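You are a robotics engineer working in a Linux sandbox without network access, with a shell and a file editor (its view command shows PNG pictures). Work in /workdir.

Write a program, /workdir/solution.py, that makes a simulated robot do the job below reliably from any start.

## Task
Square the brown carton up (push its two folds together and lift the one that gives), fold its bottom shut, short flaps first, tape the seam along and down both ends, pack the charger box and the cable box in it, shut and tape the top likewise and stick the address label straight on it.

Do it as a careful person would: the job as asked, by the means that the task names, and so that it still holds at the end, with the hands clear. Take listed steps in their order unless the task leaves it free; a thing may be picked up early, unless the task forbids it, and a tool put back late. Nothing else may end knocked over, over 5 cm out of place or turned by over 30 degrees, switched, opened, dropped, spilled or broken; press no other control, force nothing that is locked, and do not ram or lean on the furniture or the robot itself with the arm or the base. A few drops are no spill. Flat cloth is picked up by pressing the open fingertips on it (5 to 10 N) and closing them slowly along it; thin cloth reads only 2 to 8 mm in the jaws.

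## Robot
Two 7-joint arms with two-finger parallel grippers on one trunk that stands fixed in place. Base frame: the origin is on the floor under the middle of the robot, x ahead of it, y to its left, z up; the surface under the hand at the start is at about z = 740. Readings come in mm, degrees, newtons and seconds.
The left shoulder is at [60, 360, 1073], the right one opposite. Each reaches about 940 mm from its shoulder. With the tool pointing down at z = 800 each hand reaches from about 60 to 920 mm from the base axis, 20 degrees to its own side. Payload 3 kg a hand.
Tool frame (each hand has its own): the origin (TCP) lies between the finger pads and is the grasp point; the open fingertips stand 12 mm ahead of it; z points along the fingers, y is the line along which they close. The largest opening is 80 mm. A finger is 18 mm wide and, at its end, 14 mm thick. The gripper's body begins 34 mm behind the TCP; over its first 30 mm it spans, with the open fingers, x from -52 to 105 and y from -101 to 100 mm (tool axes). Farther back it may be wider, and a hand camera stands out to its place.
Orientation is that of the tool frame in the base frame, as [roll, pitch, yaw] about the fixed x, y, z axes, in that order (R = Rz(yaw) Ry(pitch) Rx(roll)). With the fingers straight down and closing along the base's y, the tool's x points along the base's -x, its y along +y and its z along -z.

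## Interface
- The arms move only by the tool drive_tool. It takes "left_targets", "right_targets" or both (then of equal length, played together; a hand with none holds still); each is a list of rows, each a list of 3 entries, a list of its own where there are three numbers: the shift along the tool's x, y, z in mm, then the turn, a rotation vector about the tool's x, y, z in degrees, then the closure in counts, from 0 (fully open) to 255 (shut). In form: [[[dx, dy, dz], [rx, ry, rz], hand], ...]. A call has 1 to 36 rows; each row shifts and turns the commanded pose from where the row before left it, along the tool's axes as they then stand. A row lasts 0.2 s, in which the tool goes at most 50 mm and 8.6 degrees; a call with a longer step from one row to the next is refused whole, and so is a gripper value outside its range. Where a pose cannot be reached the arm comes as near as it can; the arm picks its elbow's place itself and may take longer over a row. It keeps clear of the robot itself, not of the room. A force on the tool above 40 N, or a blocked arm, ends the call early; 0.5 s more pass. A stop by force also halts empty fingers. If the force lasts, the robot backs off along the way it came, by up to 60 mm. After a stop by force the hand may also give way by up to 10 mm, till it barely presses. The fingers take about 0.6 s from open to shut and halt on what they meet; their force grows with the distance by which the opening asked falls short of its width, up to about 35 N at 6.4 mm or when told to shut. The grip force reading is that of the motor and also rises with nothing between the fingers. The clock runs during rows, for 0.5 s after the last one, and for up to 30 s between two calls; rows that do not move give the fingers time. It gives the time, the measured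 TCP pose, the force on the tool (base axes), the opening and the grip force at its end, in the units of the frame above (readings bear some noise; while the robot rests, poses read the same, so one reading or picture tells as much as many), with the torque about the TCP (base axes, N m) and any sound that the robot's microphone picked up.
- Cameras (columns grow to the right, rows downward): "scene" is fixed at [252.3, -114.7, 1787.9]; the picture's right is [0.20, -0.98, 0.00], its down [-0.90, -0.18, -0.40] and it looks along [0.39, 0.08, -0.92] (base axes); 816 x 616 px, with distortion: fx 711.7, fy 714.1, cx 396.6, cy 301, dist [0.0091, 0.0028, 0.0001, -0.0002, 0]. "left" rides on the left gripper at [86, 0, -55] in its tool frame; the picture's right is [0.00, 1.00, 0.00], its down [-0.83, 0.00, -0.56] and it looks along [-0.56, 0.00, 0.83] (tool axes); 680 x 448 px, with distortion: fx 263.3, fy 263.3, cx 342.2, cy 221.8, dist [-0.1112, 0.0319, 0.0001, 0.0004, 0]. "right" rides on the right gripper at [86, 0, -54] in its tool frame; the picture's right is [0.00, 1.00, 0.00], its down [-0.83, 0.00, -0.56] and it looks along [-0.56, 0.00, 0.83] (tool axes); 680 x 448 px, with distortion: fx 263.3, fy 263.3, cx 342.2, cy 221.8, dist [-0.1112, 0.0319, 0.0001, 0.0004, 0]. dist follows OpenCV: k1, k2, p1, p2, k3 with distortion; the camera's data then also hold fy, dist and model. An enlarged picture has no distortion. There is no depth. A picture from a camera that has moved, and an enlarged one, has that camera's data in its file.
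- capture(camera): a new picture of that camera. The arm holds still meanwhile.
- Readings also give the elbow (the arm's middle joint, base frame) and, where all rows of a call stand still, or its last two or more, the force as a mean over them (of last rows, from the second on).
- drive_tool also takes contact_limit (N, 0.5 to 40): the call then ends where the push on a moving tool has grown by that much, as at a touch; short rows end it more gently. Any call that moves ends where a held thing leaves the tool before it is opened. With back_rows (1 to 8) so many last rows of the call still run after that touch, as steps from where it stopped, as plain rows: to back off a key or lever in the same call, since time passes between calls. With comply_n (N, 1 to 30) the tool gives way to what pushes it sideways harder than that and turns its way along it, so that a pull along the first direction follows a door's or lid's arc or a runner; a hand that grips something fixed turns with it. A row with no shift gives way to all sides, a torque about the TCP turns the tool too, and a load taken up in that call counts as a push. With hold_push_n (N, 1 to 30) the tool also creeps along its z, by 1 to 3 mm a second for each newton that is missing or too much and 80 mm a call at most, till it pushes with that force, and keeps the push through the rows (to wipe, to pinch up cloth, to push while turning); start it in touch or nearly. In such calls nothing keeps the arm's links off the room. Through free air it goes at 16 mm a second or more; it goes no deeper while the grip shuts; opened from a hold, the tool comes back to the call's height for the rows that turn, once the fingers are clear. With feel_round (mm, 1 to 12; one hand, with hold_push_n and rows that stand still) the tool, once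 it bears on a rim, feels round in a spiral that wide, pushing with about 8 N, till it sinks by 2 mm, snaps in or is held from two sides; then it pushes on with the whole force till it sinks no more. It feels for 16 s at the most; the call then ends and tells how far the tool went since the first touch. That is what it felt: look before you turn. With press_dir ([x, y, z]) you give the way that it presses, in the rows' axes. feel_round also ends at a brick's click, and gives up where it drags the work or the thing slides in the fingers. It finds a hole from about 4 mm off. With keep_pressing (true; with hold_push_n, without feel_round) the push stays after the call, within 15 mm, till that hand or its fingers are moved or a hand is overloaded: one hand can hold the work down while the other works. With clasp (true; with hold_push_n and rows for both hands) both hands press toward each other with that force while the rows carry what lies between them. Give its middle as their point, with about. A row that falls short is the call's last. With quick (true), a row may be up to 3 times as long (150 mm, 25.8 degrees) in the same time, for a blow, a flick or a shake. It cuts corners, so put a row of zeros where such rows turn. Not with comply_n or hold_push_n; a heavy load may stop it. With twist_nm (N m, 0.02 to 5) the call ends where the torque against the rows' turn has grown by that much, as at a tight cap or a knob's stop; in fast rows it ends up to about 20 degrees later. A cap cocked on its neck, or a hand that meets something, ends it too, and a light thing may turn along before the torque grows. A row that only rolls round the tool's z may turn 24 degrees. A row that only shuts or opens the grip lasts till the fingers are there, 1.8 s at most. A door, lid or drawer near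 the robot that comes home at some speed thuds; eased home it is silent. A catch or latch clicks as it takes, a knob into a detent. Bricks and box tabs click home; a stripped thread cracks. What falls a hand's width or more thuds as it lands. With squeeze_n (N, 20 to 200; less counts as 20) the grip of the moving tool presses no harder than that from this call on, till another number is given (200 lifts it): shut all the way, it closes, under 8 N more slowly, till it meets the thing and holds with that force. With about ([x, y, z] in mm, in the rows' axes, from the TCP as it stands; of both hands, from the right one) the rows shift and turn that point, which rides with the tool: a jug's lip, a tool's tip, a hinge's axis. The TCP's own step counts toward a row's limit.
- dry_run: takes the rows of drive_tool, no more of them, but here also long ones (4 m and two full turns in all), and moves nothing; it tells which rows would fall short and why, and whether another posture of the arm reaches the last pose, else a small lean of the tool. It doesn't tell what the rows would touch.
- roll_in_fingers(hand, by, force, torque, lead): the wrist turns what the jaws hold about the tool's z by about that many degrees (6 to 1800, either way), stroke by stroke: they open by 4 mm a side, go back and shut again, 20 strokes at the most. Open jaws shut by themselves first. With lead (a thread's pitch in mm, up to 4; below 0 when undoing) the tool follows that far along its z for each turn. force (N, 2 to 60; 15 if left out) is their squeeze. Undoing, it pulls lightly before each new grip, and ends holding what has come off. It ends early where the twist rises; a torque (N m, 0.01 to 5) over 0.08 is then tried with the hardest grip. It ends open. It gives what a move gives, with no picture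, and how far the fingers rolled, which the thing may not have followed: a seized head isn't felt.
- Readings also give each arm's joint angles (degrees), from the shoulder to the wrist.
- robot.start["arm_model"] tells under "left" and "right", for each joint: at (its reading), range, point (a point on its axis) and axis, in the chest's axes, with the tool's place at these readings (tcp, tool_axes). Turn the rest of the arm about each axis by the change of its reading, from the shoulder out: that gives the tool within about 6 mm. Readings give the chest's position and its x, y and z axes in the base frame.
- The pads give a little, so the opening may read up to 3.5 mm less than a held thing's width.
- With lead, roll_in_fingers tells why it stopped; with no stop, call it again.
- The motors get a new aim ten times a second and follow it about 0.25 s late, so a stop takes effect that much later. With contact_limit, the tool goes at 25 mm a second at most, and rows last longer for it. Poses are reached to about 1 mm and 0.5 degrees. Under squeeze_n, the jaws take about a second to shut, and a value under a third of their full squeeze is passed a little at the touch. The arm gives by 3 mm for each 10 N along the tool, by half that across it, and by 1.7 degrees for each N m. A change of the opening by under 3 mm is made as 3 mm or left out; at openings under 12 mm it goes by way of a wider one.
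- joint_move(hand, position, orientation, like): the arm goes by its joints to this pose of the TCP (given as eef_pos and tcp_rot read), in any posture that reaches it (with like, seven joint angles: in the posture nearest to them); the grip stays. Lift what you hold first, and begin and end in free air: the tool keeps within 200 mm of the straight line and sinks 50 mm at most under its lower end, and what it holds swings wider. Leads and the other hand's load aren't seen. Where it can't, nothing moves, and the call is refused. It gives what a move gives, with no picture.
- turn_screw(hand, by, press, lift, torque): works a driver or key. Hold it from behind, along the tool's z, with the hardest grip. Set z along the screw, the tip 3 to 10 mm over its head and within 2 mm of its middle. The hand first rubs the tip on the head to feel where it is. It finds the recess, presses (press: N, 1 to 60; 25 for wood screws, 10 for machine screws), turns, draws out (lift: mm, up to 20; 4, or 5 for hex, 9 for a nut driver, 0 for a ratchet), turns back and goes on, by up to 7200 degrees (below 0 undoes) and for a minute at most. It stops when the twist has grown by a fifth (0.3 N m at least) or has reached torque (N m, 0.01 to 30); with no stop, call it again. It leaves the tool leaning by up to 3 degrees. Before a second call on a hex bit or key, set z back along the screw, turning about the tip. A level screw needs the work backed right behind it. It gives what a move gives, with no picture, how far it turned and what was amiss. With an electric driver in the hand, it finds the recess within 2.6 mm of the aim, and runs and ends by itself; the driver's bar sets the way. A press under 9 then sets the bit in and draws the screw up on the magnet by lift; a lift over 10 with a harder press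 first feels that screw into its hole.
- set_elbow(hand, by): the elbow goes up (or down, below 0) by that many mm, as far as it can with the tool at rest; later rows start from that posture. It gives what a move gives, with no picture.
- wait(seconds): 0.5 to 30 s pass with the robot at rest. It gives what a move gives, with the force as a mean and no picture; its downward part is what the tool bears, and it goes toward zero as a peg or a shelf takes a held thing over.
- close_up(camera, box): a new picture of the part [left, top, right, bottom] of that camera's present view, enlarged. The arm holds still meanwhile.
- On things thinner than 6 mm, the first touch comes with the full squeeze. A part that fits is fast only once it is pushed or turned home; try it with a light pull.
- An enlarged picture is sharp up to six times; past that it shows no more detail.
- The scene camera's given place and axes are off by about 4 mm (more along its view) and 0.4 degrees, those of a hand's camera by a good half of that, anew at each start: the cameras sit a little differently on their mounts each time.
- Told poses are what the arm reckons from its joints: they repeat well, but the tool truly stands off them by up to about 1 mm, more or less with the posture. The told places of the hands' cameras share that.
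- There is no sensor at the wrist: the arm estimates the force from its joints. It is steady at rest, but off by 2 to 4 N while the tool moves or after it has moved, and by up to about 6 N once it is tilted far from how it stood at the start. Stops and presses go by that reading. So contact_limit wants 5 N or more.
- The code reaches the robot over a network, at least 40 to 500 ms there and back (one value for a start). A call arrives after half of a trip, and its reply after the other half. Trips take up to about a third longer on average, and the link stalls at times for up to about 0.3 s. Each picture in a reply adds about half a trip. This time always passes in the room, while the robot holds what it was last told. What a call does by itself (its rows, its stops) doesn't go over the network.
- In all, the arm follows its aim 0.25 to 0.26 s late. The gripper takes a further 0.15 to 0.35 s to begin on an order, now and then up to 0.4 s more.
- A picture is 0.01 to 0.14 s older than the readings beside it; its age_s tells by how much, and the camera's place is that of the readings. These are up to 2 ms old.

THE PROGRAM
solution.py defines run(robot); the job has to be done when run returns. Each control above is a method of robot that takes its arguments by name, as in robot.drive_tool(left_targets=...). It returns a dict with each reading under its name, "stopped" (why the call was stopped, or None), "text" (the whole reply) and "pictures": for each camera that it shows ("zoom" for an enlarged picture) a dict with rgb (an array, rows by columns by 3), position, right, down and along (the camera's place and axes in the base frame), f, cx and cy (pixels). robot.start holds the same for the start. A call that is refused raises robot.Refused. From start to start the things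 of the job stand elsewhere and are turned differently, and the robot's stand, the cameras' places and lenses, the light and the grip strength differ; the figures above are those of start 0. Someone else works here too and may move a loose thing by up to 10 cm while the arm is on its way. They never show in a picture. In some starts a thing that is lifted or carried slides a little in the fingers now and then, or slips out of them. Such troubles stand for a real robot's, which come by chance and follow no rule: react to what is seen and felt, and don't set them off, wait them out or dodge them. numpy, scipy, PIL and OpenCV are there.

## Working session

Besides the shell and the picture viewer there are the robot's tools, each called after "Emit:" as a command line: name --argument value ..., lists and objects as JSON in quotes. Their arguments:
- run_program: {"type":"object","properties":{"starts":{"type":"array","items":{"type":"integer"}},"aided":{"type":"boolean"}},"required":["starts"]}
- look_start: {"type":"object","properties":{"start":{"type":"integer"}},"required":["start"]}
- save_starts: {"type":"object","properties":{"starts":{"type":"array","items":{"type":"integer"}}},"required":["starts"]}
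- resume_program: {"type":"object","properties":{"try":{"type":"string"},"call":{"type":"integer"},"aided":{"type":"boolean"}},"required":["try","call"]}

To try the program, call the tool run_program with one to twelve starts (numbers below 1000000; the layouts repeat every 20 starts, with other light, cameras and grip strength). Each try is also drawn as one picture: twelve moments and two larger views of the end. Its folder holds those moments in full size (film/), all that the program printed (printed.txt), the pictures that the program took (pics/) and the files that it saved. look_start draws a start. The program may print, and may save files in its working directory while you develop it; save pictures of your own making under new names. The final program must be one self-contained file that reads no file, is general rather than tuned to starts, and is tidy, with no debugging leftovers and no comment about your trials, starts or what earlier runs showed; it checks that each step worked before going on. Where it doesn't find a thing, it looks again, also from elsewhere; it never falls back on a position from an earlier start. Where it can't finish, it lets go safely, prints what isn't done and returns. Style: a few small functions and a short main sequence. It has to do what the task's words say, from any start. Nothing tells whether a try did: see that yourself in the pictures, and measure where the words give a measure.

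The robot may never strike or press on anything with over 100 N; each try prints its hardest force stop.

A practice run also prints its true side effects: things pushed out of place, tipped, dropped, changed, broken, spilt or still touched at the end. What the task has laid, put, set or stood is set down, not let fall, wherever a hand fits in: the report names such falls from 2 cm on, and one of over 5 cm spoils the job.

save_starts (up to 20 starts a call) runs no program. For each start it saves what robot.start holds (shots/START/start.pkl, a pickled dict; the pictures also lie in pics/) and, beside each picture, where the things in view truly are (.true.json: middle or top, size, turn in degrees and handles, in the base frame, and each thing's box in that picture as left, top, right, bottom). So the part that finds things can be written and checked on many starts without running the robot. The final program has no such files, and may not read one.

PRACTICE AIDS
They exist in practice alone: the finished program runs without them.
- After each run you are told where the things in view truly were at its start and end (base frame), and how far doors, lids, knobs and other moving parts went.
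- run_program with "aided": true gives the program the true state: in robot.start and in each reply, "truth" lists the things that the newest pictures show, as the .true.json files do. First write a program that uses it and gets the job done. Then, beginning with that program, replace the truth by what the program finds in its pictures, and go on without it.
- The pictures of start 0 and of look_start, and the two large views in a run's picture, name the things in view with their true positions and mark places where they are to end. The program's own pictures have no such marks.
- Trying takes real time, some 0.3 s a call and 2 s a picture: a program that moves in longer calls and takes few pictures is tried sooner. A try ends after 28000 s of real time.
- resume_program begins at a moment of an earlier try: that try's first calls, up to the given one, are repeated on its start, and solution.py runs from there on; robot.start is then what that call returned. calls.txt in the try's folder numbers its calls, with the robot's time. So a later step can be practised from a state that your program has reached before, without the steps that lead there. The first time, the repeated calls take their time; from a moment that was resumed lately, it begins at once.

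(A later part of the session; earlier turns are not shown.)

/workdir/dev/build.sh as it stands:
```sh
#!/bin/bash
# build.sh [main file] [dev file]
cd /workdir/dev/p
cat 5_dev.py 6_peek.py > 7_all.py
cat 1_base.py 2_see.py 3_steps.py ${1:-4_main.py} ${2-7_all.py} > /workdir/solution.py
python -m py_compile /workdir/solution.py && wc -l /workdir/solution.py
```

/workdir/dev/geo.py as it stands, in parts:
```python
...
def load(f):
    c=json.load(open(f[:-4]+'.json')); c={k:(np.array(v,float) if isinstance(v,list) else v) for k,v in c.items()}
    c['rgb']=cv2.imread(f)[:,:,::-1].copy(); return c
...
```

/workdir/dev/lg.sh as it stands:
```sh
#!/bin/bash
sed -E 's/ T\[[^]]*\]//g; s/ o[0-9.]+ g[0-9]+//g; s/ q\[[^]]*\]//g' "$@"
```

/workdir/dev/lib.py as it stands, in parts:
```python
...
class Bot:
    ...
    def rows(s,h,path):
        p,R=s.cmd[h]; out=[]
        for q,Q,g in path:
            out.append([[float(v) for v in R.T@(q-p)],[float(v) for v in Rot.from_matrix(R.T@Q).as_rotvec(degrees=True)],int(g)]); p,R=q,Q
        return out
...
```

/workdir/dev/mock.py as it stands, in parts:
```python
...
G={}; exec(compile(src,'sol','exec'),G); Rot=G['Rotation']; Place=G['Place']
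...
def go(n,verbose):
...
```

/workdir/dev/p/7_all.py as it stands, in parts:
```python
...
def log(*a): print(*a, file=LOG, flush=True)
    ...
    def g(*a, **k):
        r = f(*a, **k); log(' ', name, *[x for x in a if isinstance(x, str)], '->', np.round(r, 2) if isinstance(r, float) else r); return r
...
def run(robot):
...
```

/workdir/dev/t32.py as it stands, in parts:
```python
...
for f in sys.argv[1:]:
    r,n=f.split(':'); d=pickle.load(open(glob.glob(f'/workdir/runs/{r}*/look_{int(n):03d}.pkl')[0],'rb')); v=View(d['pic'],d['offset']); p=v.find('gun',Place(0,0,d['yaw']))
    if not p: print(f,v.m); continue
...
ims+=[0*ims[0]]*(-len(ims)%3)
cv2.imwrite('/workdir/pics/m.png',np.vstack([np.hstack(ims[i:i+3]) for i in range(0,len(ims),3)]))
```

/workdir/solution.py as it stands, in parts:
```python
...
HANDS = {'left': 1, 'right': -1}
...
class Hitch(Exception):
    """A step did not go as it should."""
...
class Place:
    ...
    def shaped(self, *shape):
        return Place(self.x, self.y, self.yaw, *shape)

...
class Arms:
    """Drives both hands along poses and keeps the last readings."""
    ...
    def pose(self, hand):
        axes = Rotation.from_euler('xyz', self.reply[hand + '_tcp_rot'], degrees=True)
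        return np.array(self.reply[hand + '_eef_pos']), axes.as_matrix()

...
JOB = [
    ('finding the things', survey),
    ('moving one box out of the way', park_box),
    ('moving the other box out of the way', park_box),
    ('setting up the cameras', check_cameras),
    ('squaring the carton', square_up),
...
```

```bash
cd /workdir/dev; cat > t36.py <<'E'
import re,glob,sys
for f in sorted(sum([glob.glob(f'/workdir/runs/{r}*/log.txt') for r in sys.argv[1:]],[])):
    L=open(f).read().split('\n'); cur=[]
    for i,l in enumerate(L):
        if 'lay_tape:' in l and l.startswith('#'): cur.append(l)
        if l.startswith('HITCH'): cur=[]
        if l.startswith('  gaps') and len(cur)>=13:
            def R(l):
                m=re.search(r'R(\[.*?\]) F(\[.*?\]) T(\[.*?\]) o(\S+) g(\S+)',l); return eval(m[2]),eval(m[3]),m[4],m[5],(re.search('heard: (.*)',l) or [0,''])[1].replace('rip','r').replace('snap','S').replace(', ','')
            a,b,c,d,e=R(cur[0]),R(cur[1]),R(cur[-5]),R(cur[-4]),R(cur[-3])
            print(f[14:-8].replace('_start',':'),'g',a[3],'far Fx',b[0][0]-a[0][0],'Ty',round(b[1][1]-a[1][1],1),'o',b[2],b[4],'| near Fx',d[0][0]-c[0][0],'Ty',round(d[1][1]-c[1][1],1),'o',d[2],c[4],'/',d[4],'/',e[4],l.strip()); cur=[]
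E
python t36.py 067 068
```

```text
067:215 g 33 far Fx 7 Ty -1.0 o 25.0 rr | near Fx -7 Ty 0.9 o 25.6  / r / S gaps -> 0
067:215 g 33 far Fx 8 Ty -1.1 o 25.0 rr | near Fx -9 Ty 0.8 o 26.2  / rSr / rS gaps -> 0
067:220 g 32 far Fx 6 Ty -1.2 o 25.0 rr | near Fx -6 Ty 0.5 o 25.8  / r / S gaps -> 0
067:220 g 32 far Fx 7 Ty -1.0 o 24.8 rr | near Fx -5 Ty 0.8 o 25.8  / rSr / S gaps -> 0
067:221 g 26 far Fx 7 Ty -0.9 o 25.7 rr | near Fx -6 Ty 0.6 o 23.1  / rr / S gaps -> 0
067:221 g 30 far Fx 5 Ty -1.1 o 25.1 rr | near Fx -4 Ty 0.5 o 24.0  / rr / SrS gaps -> 0
067:222 g 28 far Fx 6 Ty -0.8 o 25.5 rr | near Fx -6 Ty 0.6 o 24.3  / rr / S gaps -> 0
067:222 g 28 far Fx 5 Ty -1.1 o 25.3 rr | near Fx -5 Ty 0.7 o 25.2  / rSr / S gaps -> 0
067:226 g 25 far Fx 6 Ty -1.0 o 26.5 rr | near Fx -7 Ty 0.6 o 25.6  / r / S gaps -> 0
067:226 g 24 far Fx 8 Ty -0.9 o 27.1 rr | near Fx -3 Ty 0.6 o 26.5  / rSr / rS gaps -> 0
067:227 g 31 far Fx 5 Ty -0.9 o 25.5 rr | near Fx -4 Ty 0.8 o 25.5  / r / S gaps -> 0
067:227 g 32 far Fx 6 Ty -1.0 o 25.2 rr | near Fx -6 Ty 0.7 o 26.1  / rSr / rS gaps -> 0
067:228 g 23 far Fx 4 Ty -0.9 o 27.2 rr | near Fx -2 Ty 0.4 o 26.6  / r /  gaps -> 0
067:228 g 22 far Fx 6 Ty -0.6 o 27.5 rr | near Fx -2 Ty 0.4 o 26.6  / rSr /  gaps -> 0
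067:231 g 28 far Fx 8 Ty -0.9 o 25.6 rr | near Fx -4 Ty 0.5 o 25.9  / r /  gaps -> 0
068:300 g 32 far Fx 4 Ty -1.1 o 25.1 rr | near Fx -6 Ty 0.8 o 25.1  / rr / S gaps -> 0
068:300 g 32 far Fx 5 Ty -1.0 o 25.1 rr | near Fx -6 Ty 0.8 o 25.7  / rSr / rS gaps -> 0
068:301 g 32 far Fx 7 Ty -1.3 o 25.0 rr | near Fx -6 Ty 0.6 o 23.7  / rr / S gaps -> 0
068:302 g 28 far Fx 6 Ty -1.1 o 24.4 rr | near Fx -4 Ty 0.6 o 24.4  / rr / S gaps -> 0
068:303 g 32 far Fx 5 Ty -0.8 o 25.2 rr | near Fx -7 Ty 0.7 o 26.3  / r / S gaps -> 0
068:303 g 32 far Fx 6 Ty -1.0 o 25.5 rr | near Fx -6 Ty 1.0 o 25.7  / rSr / rS gaps -> 0
068:304 g 32 far Fx 7 Ty -1.1 o 24.8 rr | near Fx -6 Ty 0.8 o 25.6  / r / S gaps -> 0
068:304 g 32 far Fx 6 Ty -1.1 o 25.2 rr | near Fx -7 Ty 1.0 o 25.2  / rSr / S gaps -> 0
068:305 g 29 far Fx 6 Ty -0.9 o 25.4 rr | near Fx -7 Ty 0.6 o 25.0  / r / S gaps -> 0
068:305 g 26 far Fx 4 Ty -0.8 o 25.7 rr | near Fx -7 Ty 0.7 o 26.1  / rSr / rS gaps -> 0
068:306 g 25 far Fx 6 Ty -0.9 o 26.5 rr | near Fx -6 Ty 0.5 o 26.5  / r / S gaps -> 0
068:307 g 28 far Fx 4 Ty -0.9 o 25.6 rr | near Fx -6 Ty 0.4 o 26.4  / r /  gaps -> 0
068:307 g 28 far Fx 5 Ty -0.8 o 25.5 rr | near Fx -6 Ty 0.6 o 27.0  / SrSr /  gaps -> 2
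068:308 g 29 far Fx 3 Ty -0.7 o 25.3 rr | near Fx -5 Ty 0.7 o 24.6  / r / S gaps -> 0
068:308 g 28 far Fx 7 Ty -0.8 o 25.6 rr | near Fx -5 Ty 0.8 o 25.0  / rSr / S gaps -> 0
068:309 g 28 far Fx 7 Ty -1.0 o 25.1 rr | near Fx -6 Ty 0.8 o 26.5  / r /  gaps -> 0
068:309 g 28 far Fx 7 Ty -0.8 o 25.2 rr | near Fx -5 Ty 0.6 o 26.0  / rSr / S gaps -> 0
```

```bash
cd /workdir/dev; ./lg.sh ../runs/068_start304/log.txt | grep -E 'tape_gaps|gaps ->' | cut -c1-60 | tr '\n' ';'; cat > t37.py <<'E'
from vtest import *
ims=[]
for f in sys.argv[1:]:
    r,n=f.split(':'); d=pickle.load(open(glob.glob(f'/workdir/runs/{r}*/look_{int(n):03d}.pkl')[0],'rb'))
    im=cv2.resize(d['pic']['rgb'][60:300,220:460,::-1],None,fx=1.6,fy=1.6,interpolation=cv2.INTER_CUBIC); cv2.putText(im,f[-7:],(5,20),0,.7,(0,0,255),2); ims.append(im)
ims+=[0*ims[0]]*(-len(ims)%4)
cv2.imwrite('/workdir/pics/m.png',np.vstack([np.hstack(ims[i:i+4]) for i in range(0,len(ims),4)]))
E
python - <<'E'
import re,subprocess
out=[]
for s in ('304','307'):
    n=[int(m) +1 for m in re.findall(r'#(\d+) t\d+ tape_gaps',open(f'/workdir/runs/068_start{s}/log.txt').read())]
    pick=n[:2]+n[-2:] if s=='304' else [712,714]+n[-2:]
    out+=[f'068_start{s}:{k}' for k in pick]
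subprocess.run(['python','t37.py']+out)
E
```

```text
#192 t440 tape_gaps:587 L[404,-2,1029] F[0,0,1];#194 t445 tape_gaps:587 L[661,-72,1029] F[-1,-1,-1];  gaps -> 0;#505 t1074 tape_gaps:587 L[391,-1,963] F[1,-1,0];#507 t1080 tape_gaps:587 L[651,-62,962] F[2,-1,0];  gaps -> 17;#607 t1274 tape_gaps:587 L[390,0,962] F[1,-1,0];#609 t1280 tape_gaps:587 L[651,-63,962] F[1,-1,0];  gaps -> 17;#664 t1400 tape_gaps:587 L[397,-1,962] F[2,-1,2];#666 t1405 tape_gaps:587 L[656,-65,962] F[1,0,2];  gaps -> 0;
```

View /workdir/pics/m.png

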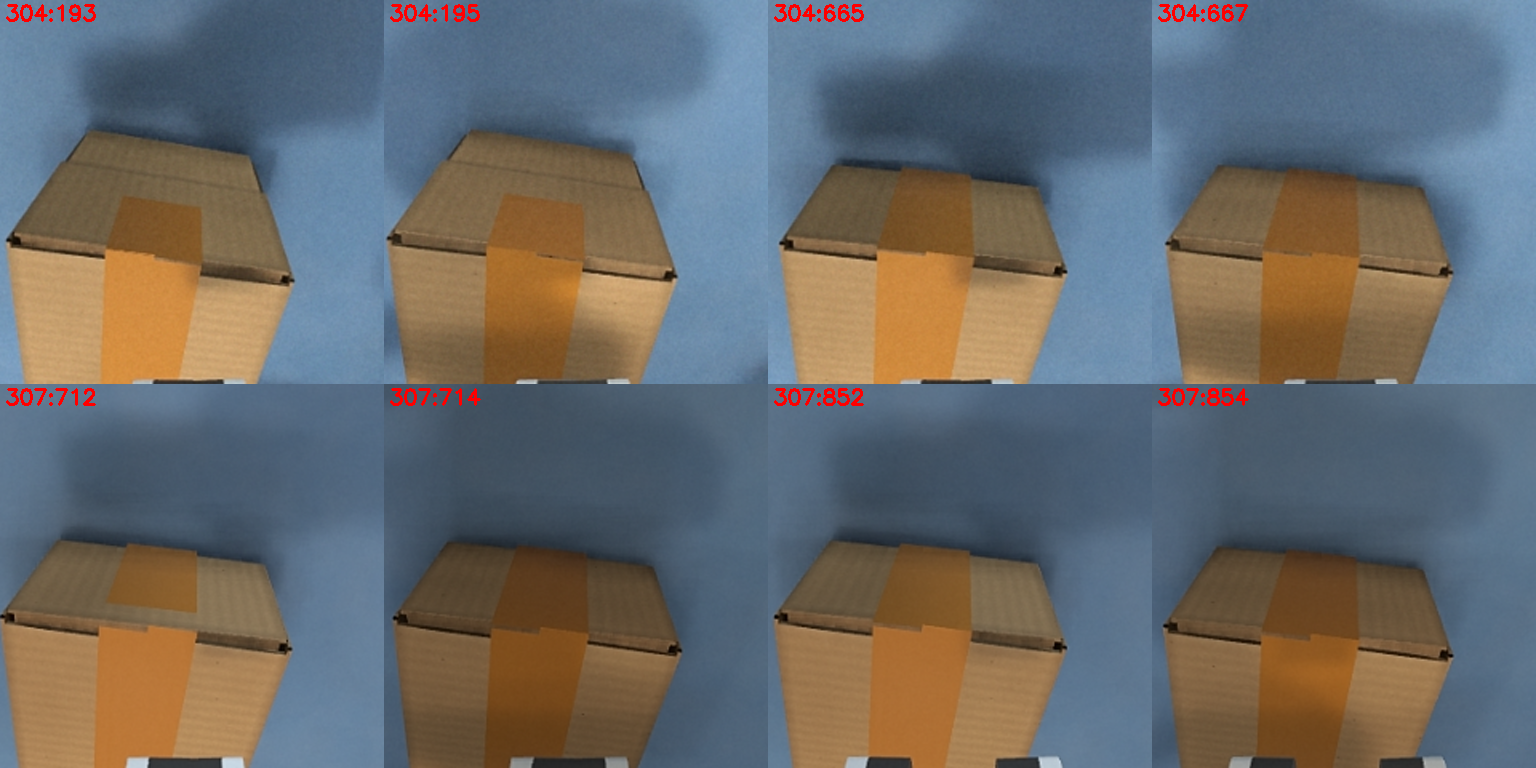

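```bash
cd /workdir/dev; for f in ../runs/06[04578]_*/log.txt; do ./lg.sh $f | grep -E '^#.*held thing left' | sed -E "s|^|$(basename $(dirname $f)) |; s/ F\[[^]]*\]//g; s/stopped in (row [0-9]+).*/\1/" | cut -c1-130; done; grep -n "roll((30, low, 0, 40)" ../solution.py; echo; cat ../runs/06[04578]_*/log.txt | grep HITCH | sed -E 's/HITCH \[[^]]*\] //; s/row [0-9]+//; s/at [0-9]+ N.*//' | cut -c1-70 | sort | uniq -c | sort -rn
```

```text
060_start201 #30 t51 pick_box:578 L[570,66,860] row 4
060_start201 #345 t746 lower_gun:964 R[514,-453,826] row 10
060_start209 #30 t49 set_box_down:583 L[577,107,860] row 1
064_start202 #158 t412 back_off:268 R[593,-376,1003] row 5
064_start212 #244 t568 pack_box:676 L[583,242,1018] heard: thud row 4
064_start212 #333 t742 raise_gun:1007 R[545,-520,866] row 14
065_start215 #245 t582 pick_box:598 L[579,247,868] row 4
065_start219 #239 t530 pack_box:678 L[585,244,1010] row 4
065_start221 #170 t386 lower_gun:1019 R[510,-444,812] row 11
065_start231 #13 t23 set_box_down:603 L[461,166,860] row 4
065_start231 #397 t866 lower_gun:1018 R[621,-340,974] row 12
067_start215 #32 t55 set_box_down:610 L[550,244,800] row 1
067_start215 #48 t87 pick_box:604 L[553,243,856] row 4
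067_start225 #12 t25 pick_box:604 L[605,236,850] row 4
067_start225 #165 t418 lay_tape:1167 L[471,-29,928] R[744,-69,1083] heard: snap row 7
067_start231 #263 t623 set_box_down:609 L[545,114,1008] heard: thud row 4
068_start302 #656 t1391 lay_tape:1177 L[470,-24,860] R[740,-64,979] row 12
068_start303 #854 t1938 stick_label:1253 L[458,-104,875] row 16
068_start307 #156 t357 raise_gun:1041 R[546,-524,891] row 16
068_start307 #769 t1701 lower_gun:1046 R[542,-503,916] row 10
068_start309 #52 t90 set_box_down:615 L[550,244,860] row 6
1174:    roll((30, low, 0, 40), (30, low, 0, far), (end, 48, 0, far, 22), (end, 48, 0, far, 22),

     17 the fingers do not get round the tape gun
     12 stopped in  (left hand): the held thing left the tool; the commanded p
     11 stopped in  (right hand): the force on the tool passed its limit 
     10 nothing of the kind "label" is to be seen
      8 the tape gun is not in the jaws
      8 the left hand cannot reach
      7 stopped in  (right hand): the held thing left the tool; the commanded 
      7 nothing of the kind "open" is to be seen
      6 something is in the way of the box
      6 nothing of the kind "shut" is to be seen
      5 the tape does not cover the seam and both ends
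      4 there is nothing to press on
      4 the right hand cannot reach
      4 the fingers do not get round the charger box
      4 the "cable" thing is no longer where it was
      4 nothing of the kind "charger" is to be seen
      3 stopped in  (left hand): the force on the tool passed its limit 
      2 the tape gun has slipped in the jaws
      2 the tape does not stick
      2 the fingers do not get round the cable box
      1 the label does not lie straight on the carton
      1 the charger box is not in the jaws
      1 the "gun" thing is no longer where it was
      1 the "charger" thing is no longer where it was
      1 stopped in  (left hand): the arm was blocked (hand on something outsid
```

```bash
cd /workdir/dev; cat > p/x8.py <<'E'


# ---- gun drops at any row of the carry
PLAN, COUNT = [], [0]
_drive2 = Arms.drive
def drive(self, rows, order):
    st = [s.name for s in traceback.extract_stack()]
    carrying = 'withdraw' not in st and 'take_gun' not in st and 'return_gun' not in st and any(n in st for n in ('raise_gun', 'lay_tape', 'lower_gun'))
    if 'take_gun' in st: COUNT[0] = 0
    if carrying and 'right' in rows and 'bear_down' not in st:
        n = len(rows['right'])
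        if PLAN and COUNT[0] + n >= PLAN[0]:
            k = max(PLAN[0] - COUNT[0], 1); at = PLAN.pop(0)
            try:
                _drive2(self, {h: p[:k] for h, p in rows.items()}, order)
                self.gap['right'] = 60
                _drive2(self, {'right': [self.aim['right']] * 5}, {})
            except Hitch: pass
            self.aim = {h: self.pose(h) for h in HANDS}
            r = self.robot.capture(camera='scene')
            log('DROP', at, [n for n in st if n in ('raise_gun', 'lay_tape', 'lower_gun')], self.pose('right')[0].round())
            raise Hitch('practice drop')
        COUNT[0] += n
        if 'lower_gun' in st: log('rows', COUNT[0])
    return _drive2(self, rows, order)
Arms.drive = drive
def plan(arms, seen):
    rng = np.random.default_rng(int(abs(arms.robot.start['left_eef_pos'][0]) * 10) + int(arms.reply['clock'] * 10))
    PLAN[:] = sorted(rng.integers(15, 245, NDROP).tolist())
NDROP = 2
JOB[9:] = [('plan', plan), JOB[9]]
E
./build.sh; cat p/x8.py >> ../solution.py; python - <<'E'
import re,sys
sys.argv=['x']
src=open('/workdir/dev/mock.py').read().split('def go(')[0]
exec(src)
r=R(0); A=G['Arms'](r); n=[]
old=r.drive_tool
def d(**k):
    st=[f.function for f in inspect.stack(0)]
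    if 'right_targets' in k: n.append(([s for s in st if s in('raise_gun','lay_tape','lower_gun','take_gun','return_gun')][:1],len(k['right_targets'])))
    return old(**k)
r.drive_tool=d; r.seen['carton']=G['TAPE_STATION'].shaped(-40,90)
G['shut_and_tape'](A,r.seen,120.8); print(n, sum(b for a,b in n if a and a[0] in('raise_gun','lay_tape','lower_gun')))
E
```

```text
1416 /workdir/solution.py
[([], 13), ([], 11), ([], 16), ([], 8), ([], 5), ([], 13), (['take_gun'], 3), (['take_gun'], 4), (['take_gun'], 4), (['take_gun'], 12), (['take_gun'], 5), (['raise_gun'], 7), (['raise_gun'], 16), (['lay_tape'], 33), (['lay_tape'], 16), (['lay_tape'], 20), (['lay_tape'], 5), (['lay_tape'], 6), (['lay_tape'], 17), (['lay_tape'], 33), (['lay_tape'], 11), (['lay_tape'], 12), (['lay_tape'], 12), (['lay_tape'], 15), (['lower_gun'], 11), (['lower_gun'], 15), (['return_gun'], 7), (['return_gun'], 5), (['return_gun'], 4), (['return_gun'], 6)] 229
```

```bash
cd /workdir/dev; sed -i 's/rng.integers(15, 245/rng.integers(15, 226/' p/x8.py; ./build.sh; cat p/x8.py >> ../solution.py; python -m py_compile ../solution.py
```

```text
1416 /workdir/solution.py
```

Emit:
run_program --starts '[310,311,312,313,314,315,316,317,318,319,320,321]'

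```text
start 310: the program ran to its end; ended at 1105 s after 492 calls; force stops 0; side effects: pc gun is still touched; picture: runs/069_start310/film.png
truly, at the start (base frame, mm): brown carton middle [645.0, -64.0, 742.0], turned -139.0 degrees; charger box middle [675.0, 171.0, 758.0], turned -16.0 degrees; brown carton inside top [616.0, -30.0, 813.0], turned -139.0 degrees; cable box middle [578.0, 282.0, 753.0], turned -177.0 degrees; address label middle [801.0, 230.0, 815.0], turned -70.0 degrees; brown carton back bottom flap middle [483.0, -91.0, 751.0], turned to 0.0 degrees (shut 90.0, open 0.0); brown carton back wall middle [540.0, -156.0, 751.0], turned to 178.0 degrees (shut 90.0, open 0.0); brown carton right bottom flap middle [463.0, -114.0, 744.0], turned to -0.0 degrees (shut 90.0, open 0.0); brown carton right wall middle [517.0, -176.0, 744.0], turned to 2.0 degrees (shut 90.0, open 0.0); brown carton back top flap middle [596.0, -221.0, 751.0], turned to 0.0 degrees (shut 90.0, open 0.0); brown carton right top flap middle [571.0, -238.0, 744.0], turned to -0.0 degrees (shut 90.0, open 0.0); brown carton front bottom flap middle [588.0, 1.0, 742.0], turned to 0.0 degrees (shut 90.0, open 0.0); brown carton left bottom flap middle [613.0, 18.0, 748.0], turned to 0.0 degrees (shut 90.0, open 0.0); brown carton left wall middle [668.0, -44.0, 748.0], turned to 2.0 degrees (shut 90.0, open 0.0); brown carton front top flap middle [702.0, -129.0, 742.0], turned to 0.0 degrees (shut 90.0, open 0.0); brown carton left top flap middle [722.0, -106.0, 748.0], turned to 0.0 degrees (shut 90.0, open 0.0)
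truly, at the end (base frame, mm): brown carton middle [486.0, 21.0, 861.0], turned -2.0 degrees; charger box middle [555.0, 245.0, 758.0], turned -90.0 degrees; brown carton inside top [488.0, 92.0, 906.0], turned -2.0 degrees; cable box middle [421.0, 245.0, 753.0], turned -90.0 degrees; address label middle [801.0, 230.0, 815.0], turned -70.0 degrees; brown carton back bottom flap middle [490.0, 129.0, 912.0], turned to 90.4 degrees (shut 90.0, open 0.0); brown carton back wall middle [491.0, 164.0, 861.0], turned to 90.1 degrees (shut 90.0, open 0.0); brown carton left bottom flap middle [422.0, 94.0, 907.0], turned to 91.6 degrees (shut 90.0, open 0.0); brown carton right bottom flap middle [555.0, 91.0, 907.0], turned to 91.6 degrees (shut 90.0, open 0.0); brown carton front bottom flap middle [487.0, 56.0, 912.0], turned to 90.4 degrees (shut 90.0, open 0.0); brown carton left wall middle [387.0, 96.0, 861.0], turned to 89.9 degrees (shut 90.0, open 0.0); brown carton right wall middle [590.0, 90.0, 861.0], turned to 89.9 degrees (shut 90.0, open 0.0); brown carton left top flap middle [387.0, 96.0, 779.0], turned to 0.0 degrees (shut 90.0, open 0.0); brown carton right top flap middle [590.0, 89.0, 779.0], turned to -0.0 degrees (shut 90.0, open 0.0)
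truly, parts that move: brown carton back bottom flap turns from 90 (shut) to 0 (open) degrees: 0 at the start, -59.1 to 90.9 on the way, 90.4 at the end; brown carton back wall turns from 90 (shut) to 0 (open) degrees: 178 at the start, 45 to 178 on the way, 90.1 at the end; brown carton right bottom flap turns from 90 (shut) to 0 (open) degrees: -0 at the start, -0 to 155.1 on the way, 91.6 at the end; brown carton right wall turns from 90 (shut) to 0 (open) degrees: 2 at the start, 2 to 135 on the way, 89.9 at the end; brown carton back top flap turns from 90 (shut) to 0 (open) degrees: 0 at the start, -0.9 to 1.8 on the way, 0.8 at the end; brown carton right top flap turns from 90 (shut) to 0 (open) degrees: -0 at the start, -0 to -0 on the way, -0 at the end; brown carton front bottom flap turns from 90 (shut) to 0 (open) degrees: 0 at the start, -60.9 to 90.9 on the way, 90.4 at the end; brown carton left bottom flap turns from 90 (shut) to 0 (open) degrees: 0 at the start, 0 to 154.5 on the way, 91.6 at the end
shut_and_tape: practice drop
shut_and_tape: the carton does not follow the fingers
shut_and_tape: the tape gun is not in the jaws
shut_and_tape: the tape gun is not in the jaws
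shut_and_tape: the tape gun is not in the jaws
shut_and_tape: the tape gun is not in the jaws
shut_and_tape: the tape gun is not in the jaws
shut_and_tape: the tape gun is not in the jaws
shut_and_tape: the tape gun is not in the jaws
GAVE UP shutting and taping the bottom

start 311: the program ran to its end; ended at 656 s after 281 calls; force stops 1, the hardest at 40 N; side effects: none; picture: runs/069_start311/film.png
truly, at the start (base frame, mm): brown carton middle [664.0, -197.0, 742.0], turned -103.0 degrees; charger box middle [524.0, 29.0, 758.0], turned -130.0 degrees; brown carton inside top [621.0, -187.0, 813.0], turned -103.0 degrees; cable box middle [668.0, -18.0, 753.0], turned 81.0 degrees; address label middle [700.0, 161.0, 815.0], turned -116.0 degrees; brown carton back bottom flap middle [548.0, -313.0, 751.0], turned to 0.0 degrees (shut 90.0, open 0.0); brown carton back wall middle [632.0, -333.0, 751.0], turned to 178.0 degrees (shut 90.0, open 0.0); brown carton right bottom flap middle [545.0, -344.0, 744.0], turned to -0.0 degrees (shut 90.0, open 0.0); brown carton right wall middle [625.0, -363.0, 744.0], turned to 2.0 degrees (shut 90.0, open 0.0); label feeder middle [723.0, 149.0, 777.0], turned -116.0 degrees; brown carton back top flap middle [716.0, -353.0, 751.0], turned to 0.0 degrees (shut 90.0, open 0.0); brown carton right top flap middle [705.0, -382.0, 744.0], turned to -0.0 degrees (shut 90.0, open 0.0); brown carton front bottom flap middle [580.0, -177.0, 742.0], turned to 0.0 degrees (shut 90.0, open 0.0); brown carton left bottom flap middle [591.0, -149.0, 748.0], turned to 0.0 degrees (shut 90.0, open 0.0); brown carton left wall middle [671.0, -168.0, 748.0], turned to 2.0 degrees (shut 90.0, open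 0.0); brown carton front top flap middle [748.0, -217.0, 742.0], turned to 0.0 degrees (shut 90.0, open 0.0)
truly, at the end (base frame, mm): brown carton middle [501.0, 160.0, 861.0], turned 172.0 degrees; charger box middle [427.0, 244.0, 758.0], turned -90.0 degrees; brown carton inside top [492.0, 89.0, 906.0], turned 172.0 degrees; cable box middle [551.0, 245.0, 753.0], turned 90.0 degrees; address label middle [700.0, 161.0, 815.0], turned -116.0 degrees; brown carton front bottom flap middle [498.0, 133.0, 935.0], turned to 49.1 degrees (shut 90.0, open 0.0); brown carton right bottom flap middle [424.0, 97.0, 908.0], turned to 90.6 degrees (shut 90.0, open 0.0); brown carton back bottom flap middle [481.0, 46.0, 934.0], turned to 53.1 degrees (shut 90.0, open 0.0); brown carton right wall middle [389.0, 103.0, 861.0], turned to 88.1 degrees (shut 90.0, open 0.0); brown carton left bottom flap middle [555.0, 81.0, 909.0], turned to 88.2 degrees (shut 90.0, open 0.0); brown carton left wall middle [590.0, 75.0, 861.0], turned to 88.1 degrees (shut 90.0, open 0.0); brown carton back wall middle [478.0, 18.0, 861.0], turned to 91.9 degrees (shut 90.0, open 0.0); brown carton right top flap middle [389.0, 103.0, 779.0], turned to -0.0 degrees (shut 90.0, open 0.0)
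truly, parts that move: brown carton back bottom flap turns from 90 (shut) to 0 (open) degrees: 0 at the start, -58.6 to 90.4 on the way, 53.1 at the end; brown carton back wall turns from 90 (shut) to 0 (open) degrees: 178 at the start, 45 to 178 on the way, 91.9 at the end; brown carton right bottom flap turns from 90 (shut) to 0 (open) degrees: -0 at the start, -0 to 156.8 on the way, 90.6 at the end; brown carton right wall turns from 90 (shut) to 0 (open) degrees: 2 at the start, 2 to 135 on the way, 88.1 at the end; brown carton back top flap turns from 90 (shut) to 0 (open) degrees: 0 at the start, -0.7 to 1.5 on the way, -0.2 at the end; brown carton right top flap turns from 90 (shut) to 0 (open) degrees: -0 at the start, -0 to -0 on the way, -0 at the end; brown carton front bottom flap turns from 90 (shut) to 0 (open) degrees: 0 at the start, -58.5 to 87.8 on the way, 49.1 at the end; brown carton left bottom flap turns from 90 (shut) to 0 (open) degrees: 0 at the start, 0 to 152.6 on the way, 88.2 at the end
park_box: stopped in row 1 (left hand): the force on the tool passed its limit at 40 N (the readings are from after the stop); the commanded pose is now the measured one
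shut_and_tape: practice drop
shut_and_tape: the right hand cannot reach
shut_and_tape: the right hand cannot reach
shut_and_tape: the right hand cannot reach
shut_and_tape: the right hand cannot reach
shut_and_tape: the right hand cannot reach
shut_and_tape: the right hand cannot reach
shut_and_tape: the right hand cannot reach
shut_and_tape: the right hand cannot reach
GAVE UP shutting and taping the bottom

start 312: the program ran to its end; ended at 722 s after 315 calls; force stops 0; side effects: none; picture: runs/069_start312/film.png
truly, at the start (base frame, mm): charger box middle [635.0, -15.0, 758.0], turned -5.0 degrees; brown carton inside top [577.0, -202.0, 813.0], turned 140.0 degrees; cable box middle [591.0, 129.0, 753.0], turned 128.0 degrees; address label middle [798.0, 36.0, 815.0], turned -90.0 degrees; brown carton left top flap middle [519.0, -319.0, 748.0], turned to 0.0 degrees (shut 90.0, open 0.0); brown carton front top flap middle [493.0, -302.0, 742.0], turned to 0.0 degrees (shut 90.0, open 0.0); brown carton left wall middle [572.0, -255.0, 748.0], turned to 2.0 degrees (shut 90.0, open 0.0); brown carton left bottom flap middle [625.0, -192.0, 748.0], turned to 0.0 degrees (shut 90.0, open 0.0); red tape gun middle [528.0, -566.0, 769.0], turned 17.0 degrees; brown carton front bottom flap middle [604.0, -170.0, 742.0], turned to 0.0 degrees (shut 90.0, open 0.0); brown carton back top flap middle [386.0, -212.0, 751.0], turned to 0.0 degrees (shut 90.0, open 0.0); brown carton back wall middle [441.0, -146.0, 751.0], turned to 178.0 degrees (shut 90.0, open 0.0); brown carton back bottom flap middle [497.0, -80.0, 751.0], turned to 0.0 degrees (shut 90.0, open 0.0); brown carton right bottom flap middle [471.0, -64.0, 744.0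], turned to -0.0 degrees (shut 90.0, open 0.0); label feeder middle [824.0, 36.0, 777.0], turned -90.0 degrees; leaflet middle [896.0, -295.0, 873.0], turned -101.0 degrees
truly, at the end (base frame, mm): brown carton middle [537.0, 37.0, 861.0], turned 171.0 degrees; charger box middle [552.0, 245.0, 758.0], turned -89.0 degrees; brown carton inside top [526.0, -33.0, 906.0], turned 171.0 degrees; cable box middle [424.0, 245.0, 753.0], turned 90.0 degrees; address label middle [798.0, 36.0, 815.0], turned -90.0 degrees; brown carton back bottom flap middle [519.0, -69.0, 912.0], turned to 90.3 degrees (shut 90.0, open 0.0); brown carton back wall middle [513.0, -104.0, 861.0], turned to 90.5 degrees (shut 90.0, open 0.0); brown carton front bottom flap middle [531.0, 2.0, 913.0], turned to 89.0 degrees (shut 90.0, open 0.0); brown carton right bottom flap middle [460.0, -23.0, 908.0], turned to 90.1 degrees (shut 90.0, open 0.0); brown carton left bottom flap middle [591.0, -44.0, 908.0], turned to 90.0 degrees (shut 90.0, open 0.0); brown carton right wall middle [425.0, -17.0, 861.0], turned to 89.5 degrees (shut 90.0, open 0.0); brown carton back top flap middle [513.0, -104.0, 775.0], turned to 0.8 degrees (shut 90.0, open 0.0)
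truly, parts that move: brown carton left top flap turns from 90 (shut) to 0 (open) degrees: 0 at the start, 0 to 0 on the way, 0 at the end; brown carton front top flap turns from 90 (shut) to 0 (open) degrees: 0 at the start, 0 to 1.3 on the way, 1.1 at the end; brown carton left wall turns from 90 (shut) to 0 (open) degrees: 2 at the start, 2 to 135 on the way, 89.5 at the end; brown carton left bottom flap turns from 90 (shut) to 0 (open) degrees: 0 at the start, 0 to 152.3 on the way, 90 at the end; brown carton front bottom flap turns from 90 (shut) to 0 (open) degrees: 0 at the start, -58.3 to 89.1 on the way, 89 at the end; brown carton back top flap turns from 90 (shut) to 0 (open) degrees: 0 at the start, 0 to 1.8 on the way, 0.8 at the end; brown carton back wall turns from 90 (shut) to 0 (open) degrees: 178 at the start, 45 to 178 on the way, 90.5 at the end; brown carton back bottom flap turns from 90 (shut) to 0 (open) degrees: 0 at the start, -59.5 to 90.7 on the way, 90.3 at the end
shut_and_tape: practice drop
shut_and_tape: nothing of the kind "gun" is to be seen
shut_and_tape: nothing of the kind "gun" is to be seen
shut_and_tape: the right hand cannot reach
shut_and_tape: nothing of the kind "gun" is to be seen
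shut_and_tape: the right hand cannot reach
shut_and_tape: nothing of the kind "gun" is to be seen
shut_and_tape: nothing of the kind "gun" is to be seen
shut_and_tape: nothing of the kind "gun" is to be seen
GAVE UP shutting and taping the bottom

start 313: the program ran to its end; ended at 793 s after 366 calls; force stops 0; side effects: pc gun is still touched; picture: runs/069_start313/film.png
truly, at the start (base frame, mm): brown carton middle [672.0, -173.0, 742.0], turned -129.0 degrees; charger box middle [599.0, 78.0, 758.0], turned -46.0 degrees; brown carton inside top [638.0, -144.0, 813.0], turned -129.0 degrees; cable box middle [597.0, 228.0, 753.0], turned 134.0 degrees; address label middle [786.0, 141.0, 815.0], turned -105.0 degrees; brown carton back wall middle [584.0, -281.0, 751.0], turned to 178.0 degrees (shut 90.0, open 0.0); brown carton right wall middle [564.0, -304.0, 744.0], turned to 2.0 degrees (shut 90.0, open 0.0); brown carton back bottom flap middle [517.0, -226.0, 751.0], turned to 0.0 degrees (shut 90.0, open 0.0); brown carton back top flap middle [650.0, -336.0, 751.0], turned to 0.0 degrees (shut 90.0, open 0.0); brown carton right bottom flap middle [501.0, -252.0, 744.0], turned to -0.0 degrees (shut 90.0, open 0.0); brown carton right top flap middle [628.0, -356.0, 744.0], turned to -0.0 degrees (shut 90.0, open 0.0); brown carton left wall middle [691.0, -149.0, 748.0], turned to 2.0 degrees (shut 90.0, open 0.0); brown carton front bottom flap middle [606.0, -118.0, 742.0], turned to 0.0 degrees (shut 90.0, open 0.0); brown carton front top flap middle [739.0, -227.0, 742.0], turned to 0.0 degrees (shut 90.0, open 0.0); brown carton left bottom flap middle [628.0, -97.0, 748.0], turned to 0.0 degrees (shut 90.0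, open 0.0); brown carton left top flap middle [755.0, -202.0, 748.0], turned to 0.0 degrees (shut 90.0, open 0.0)
truly, at the end (base frame, mm): brown carton middle [502.0, 160.0, 861.0], turned 171.0 degrees; charger box middle [549.0, 246.0, 758.0], turned -90.0 degrees; brown carton inside top [491.0, 89.0, 906.0], turned 171.0 degrees; cable box middle [424.0, 245.0, 753.0], turned 90.0 degrees; address label middle [786.0, 141.0, 815.0], turned -105.0 degrees; brown carton front bottom flap middle [497.0, 125.0, 912.0], turned to 90.6 degrees (shut 90.0, open 0.0); brown carton right bottom flap middle [425.0, 99.0, 906.0], turned to 93.4 degrees (shut 90.0, open 0.0); brown carton right wall middle [390.0, 104.0, 861.0], turned to 89.3 degrees (shut 90.0, open 0.0); brown carton back bottom flap middle [484.0, 53.0, 912.0], turned to 90.5 degrees (shut 90.0, open 0.0); brown carton left bottom flap middle [556.0, 79.0, 906.0], turned to 94.1 degrees (shut 90.0, open 0.0); brown carton left wall middle [591.0, 74.0, 861.0], turned to 89.3 degrees (shut 90.0, open 0.0); brown carton back wall middle [479.0, 18.0, 861.0], turned to 90.7 degrees (shut 90.0, open 0.0); brown carton right top flap middle [390.0, 105.0, 779.0], turned to -0.0 degrees (shut 90.0, open 0.0)
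truly, parts that move: brown carton back wall turns from 90 (shut) to 0 (open) degrees: 178 at the start, 45 to 178 on the way, 90.7 at the end; brown carton right wall turns from 90 (shut) to 0 (open) degrees: 2 at the start, 2 to 135 on the way, 89.3 at the end; brown carton back bottom flap turns from 90 (shut) to 0 (open) degrees: 0 at the start, -59.7 to 90.8 on the way, 90.5 at the end; brown carton back top flap turns from 90 (shut) to 0 (open) degrees: 0 at the start, -2.3 to 1.4 on the way, -1.3 at the end; brown carton right bottom flap turns from 90 (shut) to 0 (open) degrees: -0 at the start, -0 to 156.8 on the way, 93.4 at the end; brown carton right top flap turns from 90 (shut) to 0 (open) degrees: -0 at the start, -0 to -0 on the way, -0 at the end; brown carton left wall turns from 90 (shut) to 0 (open) degrees: 2 at the start, 2 to 135 on the way, 89.3 at the end; brown carton front bottom flap turns from 90 (shut) to 0 (open) degrees: 0 at the start, -63.6 to 90.7 on the way, 90.6 at the end
shut_and_tape: practice drop
shut_and_tape: the right hand cannot reach
shut_and_tape: the right hand cannot reach
shut_and_tape: the right hand cannot reach
shut_and_tape: the right hand cannot reach
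shut_and_tape: the right hand cannot reach
shut_and_tape: the right hand cannot reach
shut_and_tape: the right hand cannot reach
shut_and_tape: the right hand cannot reach
GAVE UP shutting and taping the bottom

start 314: the program ran to its end; ended at 1284 s after 479 calls; force stops 1, the hardest at 40 N; side effects: pc gun is still touched; picture: runs/069_start314/film.png
truly, at the start (base frame, mm): brown carton middle [644.0, -128.0, 742.0], turned -120.0 degrees; charger box middle [671.0, 66.0, 758.0], turned -154.0 degrees; brown carton inside top [605.0, -106.0, 813.0], turned -120.0 degrees; cable box middle [504.0, 129.0, 753.0], turned 124.0 degrees; address label middle [808.0, 165.0, 815.0], turned -121.0 degrees; brown carton back wall middle [573.0, -249.0, 751.0], turned to 178.0 degrees (shut 90.0, open 0.0); brown carton right wall middle [558.0, -276.0, 744.0], turned to 2.0 degrees (shut 90.0, open 0.0); brown carton back bottom flap middle [499.0, -206.0, 751.0], turned to 0.0 degrees (shut 90.0, open 0.0); brown carton right bottom flap middle [487.0, -234.0, 744.0], turned to -0.0 degrees (shut 90.0, open 0.0); brown carton back top flap middle [648.0, -293.0, 751.0], turned to 0.0 degrees (shut 90.0, open 0.0); brown carton right top flap middle [630.0, -317.0, 744.0], turned to -0.0 degrees (shut 90.0, open 0.0); brown carton front bottom flap middle [569.0, -85.0, 742.0], turned to 0.0 degrees (shut 90.0, open 0.0); brown carton left wall middle [659.0, -102.0, 748.0], turned to 2.0 degrees (shut 90.0, open 0.0); brown carton left bottom flap middle [588.0, -61.0, 748.0], turned to 0.0 degrees (shut 90.0, open 0.0); brown carton front top flap middle [718.0, -172.0, 742.0], turned to 0.0 degrees (shut 90.0, open 0.0);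 brown carton left top flap middle [730.0, -144.0, 748.0], turned to 0.0 degrees (shut 90.0, open 0.0)
truly, at the end (base frame, mm): brown carton middle [486.0, 165.0, 861.0], turned -179.0 degrees; charger box middle [546.0, 245.0, 758.0], turned -91.0 degrees; brown carton inside top [488.0, 93.0, 906.0], turned -179.0 degrees; cable box middle [426.0, 244.0, 753.0], turned 90.0 degrees; address label middle [808.0, 165.0, 815.0], turned -121.0 degrees; brown carton front bottom flap middle [487.0, 129.0, 912.0], turned to 90.0 degrees (shut 90.0, open 0.0); brown carton right bottom flap middle [420.0, 91.0, 908.0], turned to 89.7 degrees (shut 90.0, open 0.0); brown carton left bottom flap middle [553.0, 95.0, 908.0], turned to 89.7 degrees (shut 90.0, open 0.0); brown carton back bottom flap middle [486.0, 57.0, 912.0], turned to 89.5 degrees (shut 90.0, open 0.0); brown carton right wall middle [385.0, 90.0, 861.0], turned to 88.7 degrees (shut 90.0, open 0.0); brown carton left wall middle [588.0, 95.0, 861.0], turned to 88.7 degrees (shut 90.0, open 0.0); brown carton back wall middle [487.0, 21.0, 861.0], turned to 91.3 degrees (shut 90.0, open 0.0); brown carton right top flap middle [385.0, 91.0, 779.0], turned to 1.3 degrees (shut 90.0, open 0.0); brown carton left top flap middle [588.0, 95.0, 779.0], turned to -0.0 degrees (shut 90.0, open 0.0)
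truly, parts that move: brown carton back wall turns from 90 (shut) to 0 (open) degrees: 178 at the start, 45 to 178 on the way, 91.3 at the end; brown carton right wall turns from 90 (shut) to 0 (open) degrees: 2 at the start, 2 to 135 on the way, 88.7 at the end; brown carton back bottom flap turns from 90 (shut) to 0 (open) degrees: 0 at the start, -59.6 to 91.1 on the way, 89.5 at the end; brown carton right bottom flap turns from 90 (shut) to 0 (open) degrees: -0 at the start, -0 to 154.2 on the way, 89.7 at the end; brown carton back top flap turns from 90 (shut) to 0 (open) degrees: 0 at the start, -2.7 to 2 on the way, 0.3 at the end; brown carton right top flap turns from 90 (shut) to 0 (open) degrees: -0 at the start, -0 to 6.6 on the way, 1.3 at the end; brown carton front bottom flap turns from 90 (shut) to 0 (open) degrees: 0 at the start, -58.6 to 90.7 on the way, 90 at the end; brown carton left wall turns from 90 (shut) to 0 (open) degrees: 2 at the start, 2 to 135 on the way, 88.7 at the end
shut_and_tape: practice drop
shut_and_tape: the carton does not follow the fingers
shut_and_tape: the carton does not follow the fingers
shut_and_tape: the carton does not follow the fingers
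shut_and_tape: stopped in row 13 (right hand): the force on the tool passed its limit at 40 N (the readings are from after the stop) (hand on the other arm); the commanded pose is now the measured one
shut_and_tape: the tape gun is not in the jaws
shut_and_tape: the tape gun is not in the jaws
shut_and_tape: the tape gun is not in the jaws
shut_and_tape: the tape gun is not in the jaws
GAVE UP shutting and taping the bottom

start 315: the program ran to its end; ended at 861 s after 364 calls; force stops 0; side effects: none; picture: runs/069_start315/film.png
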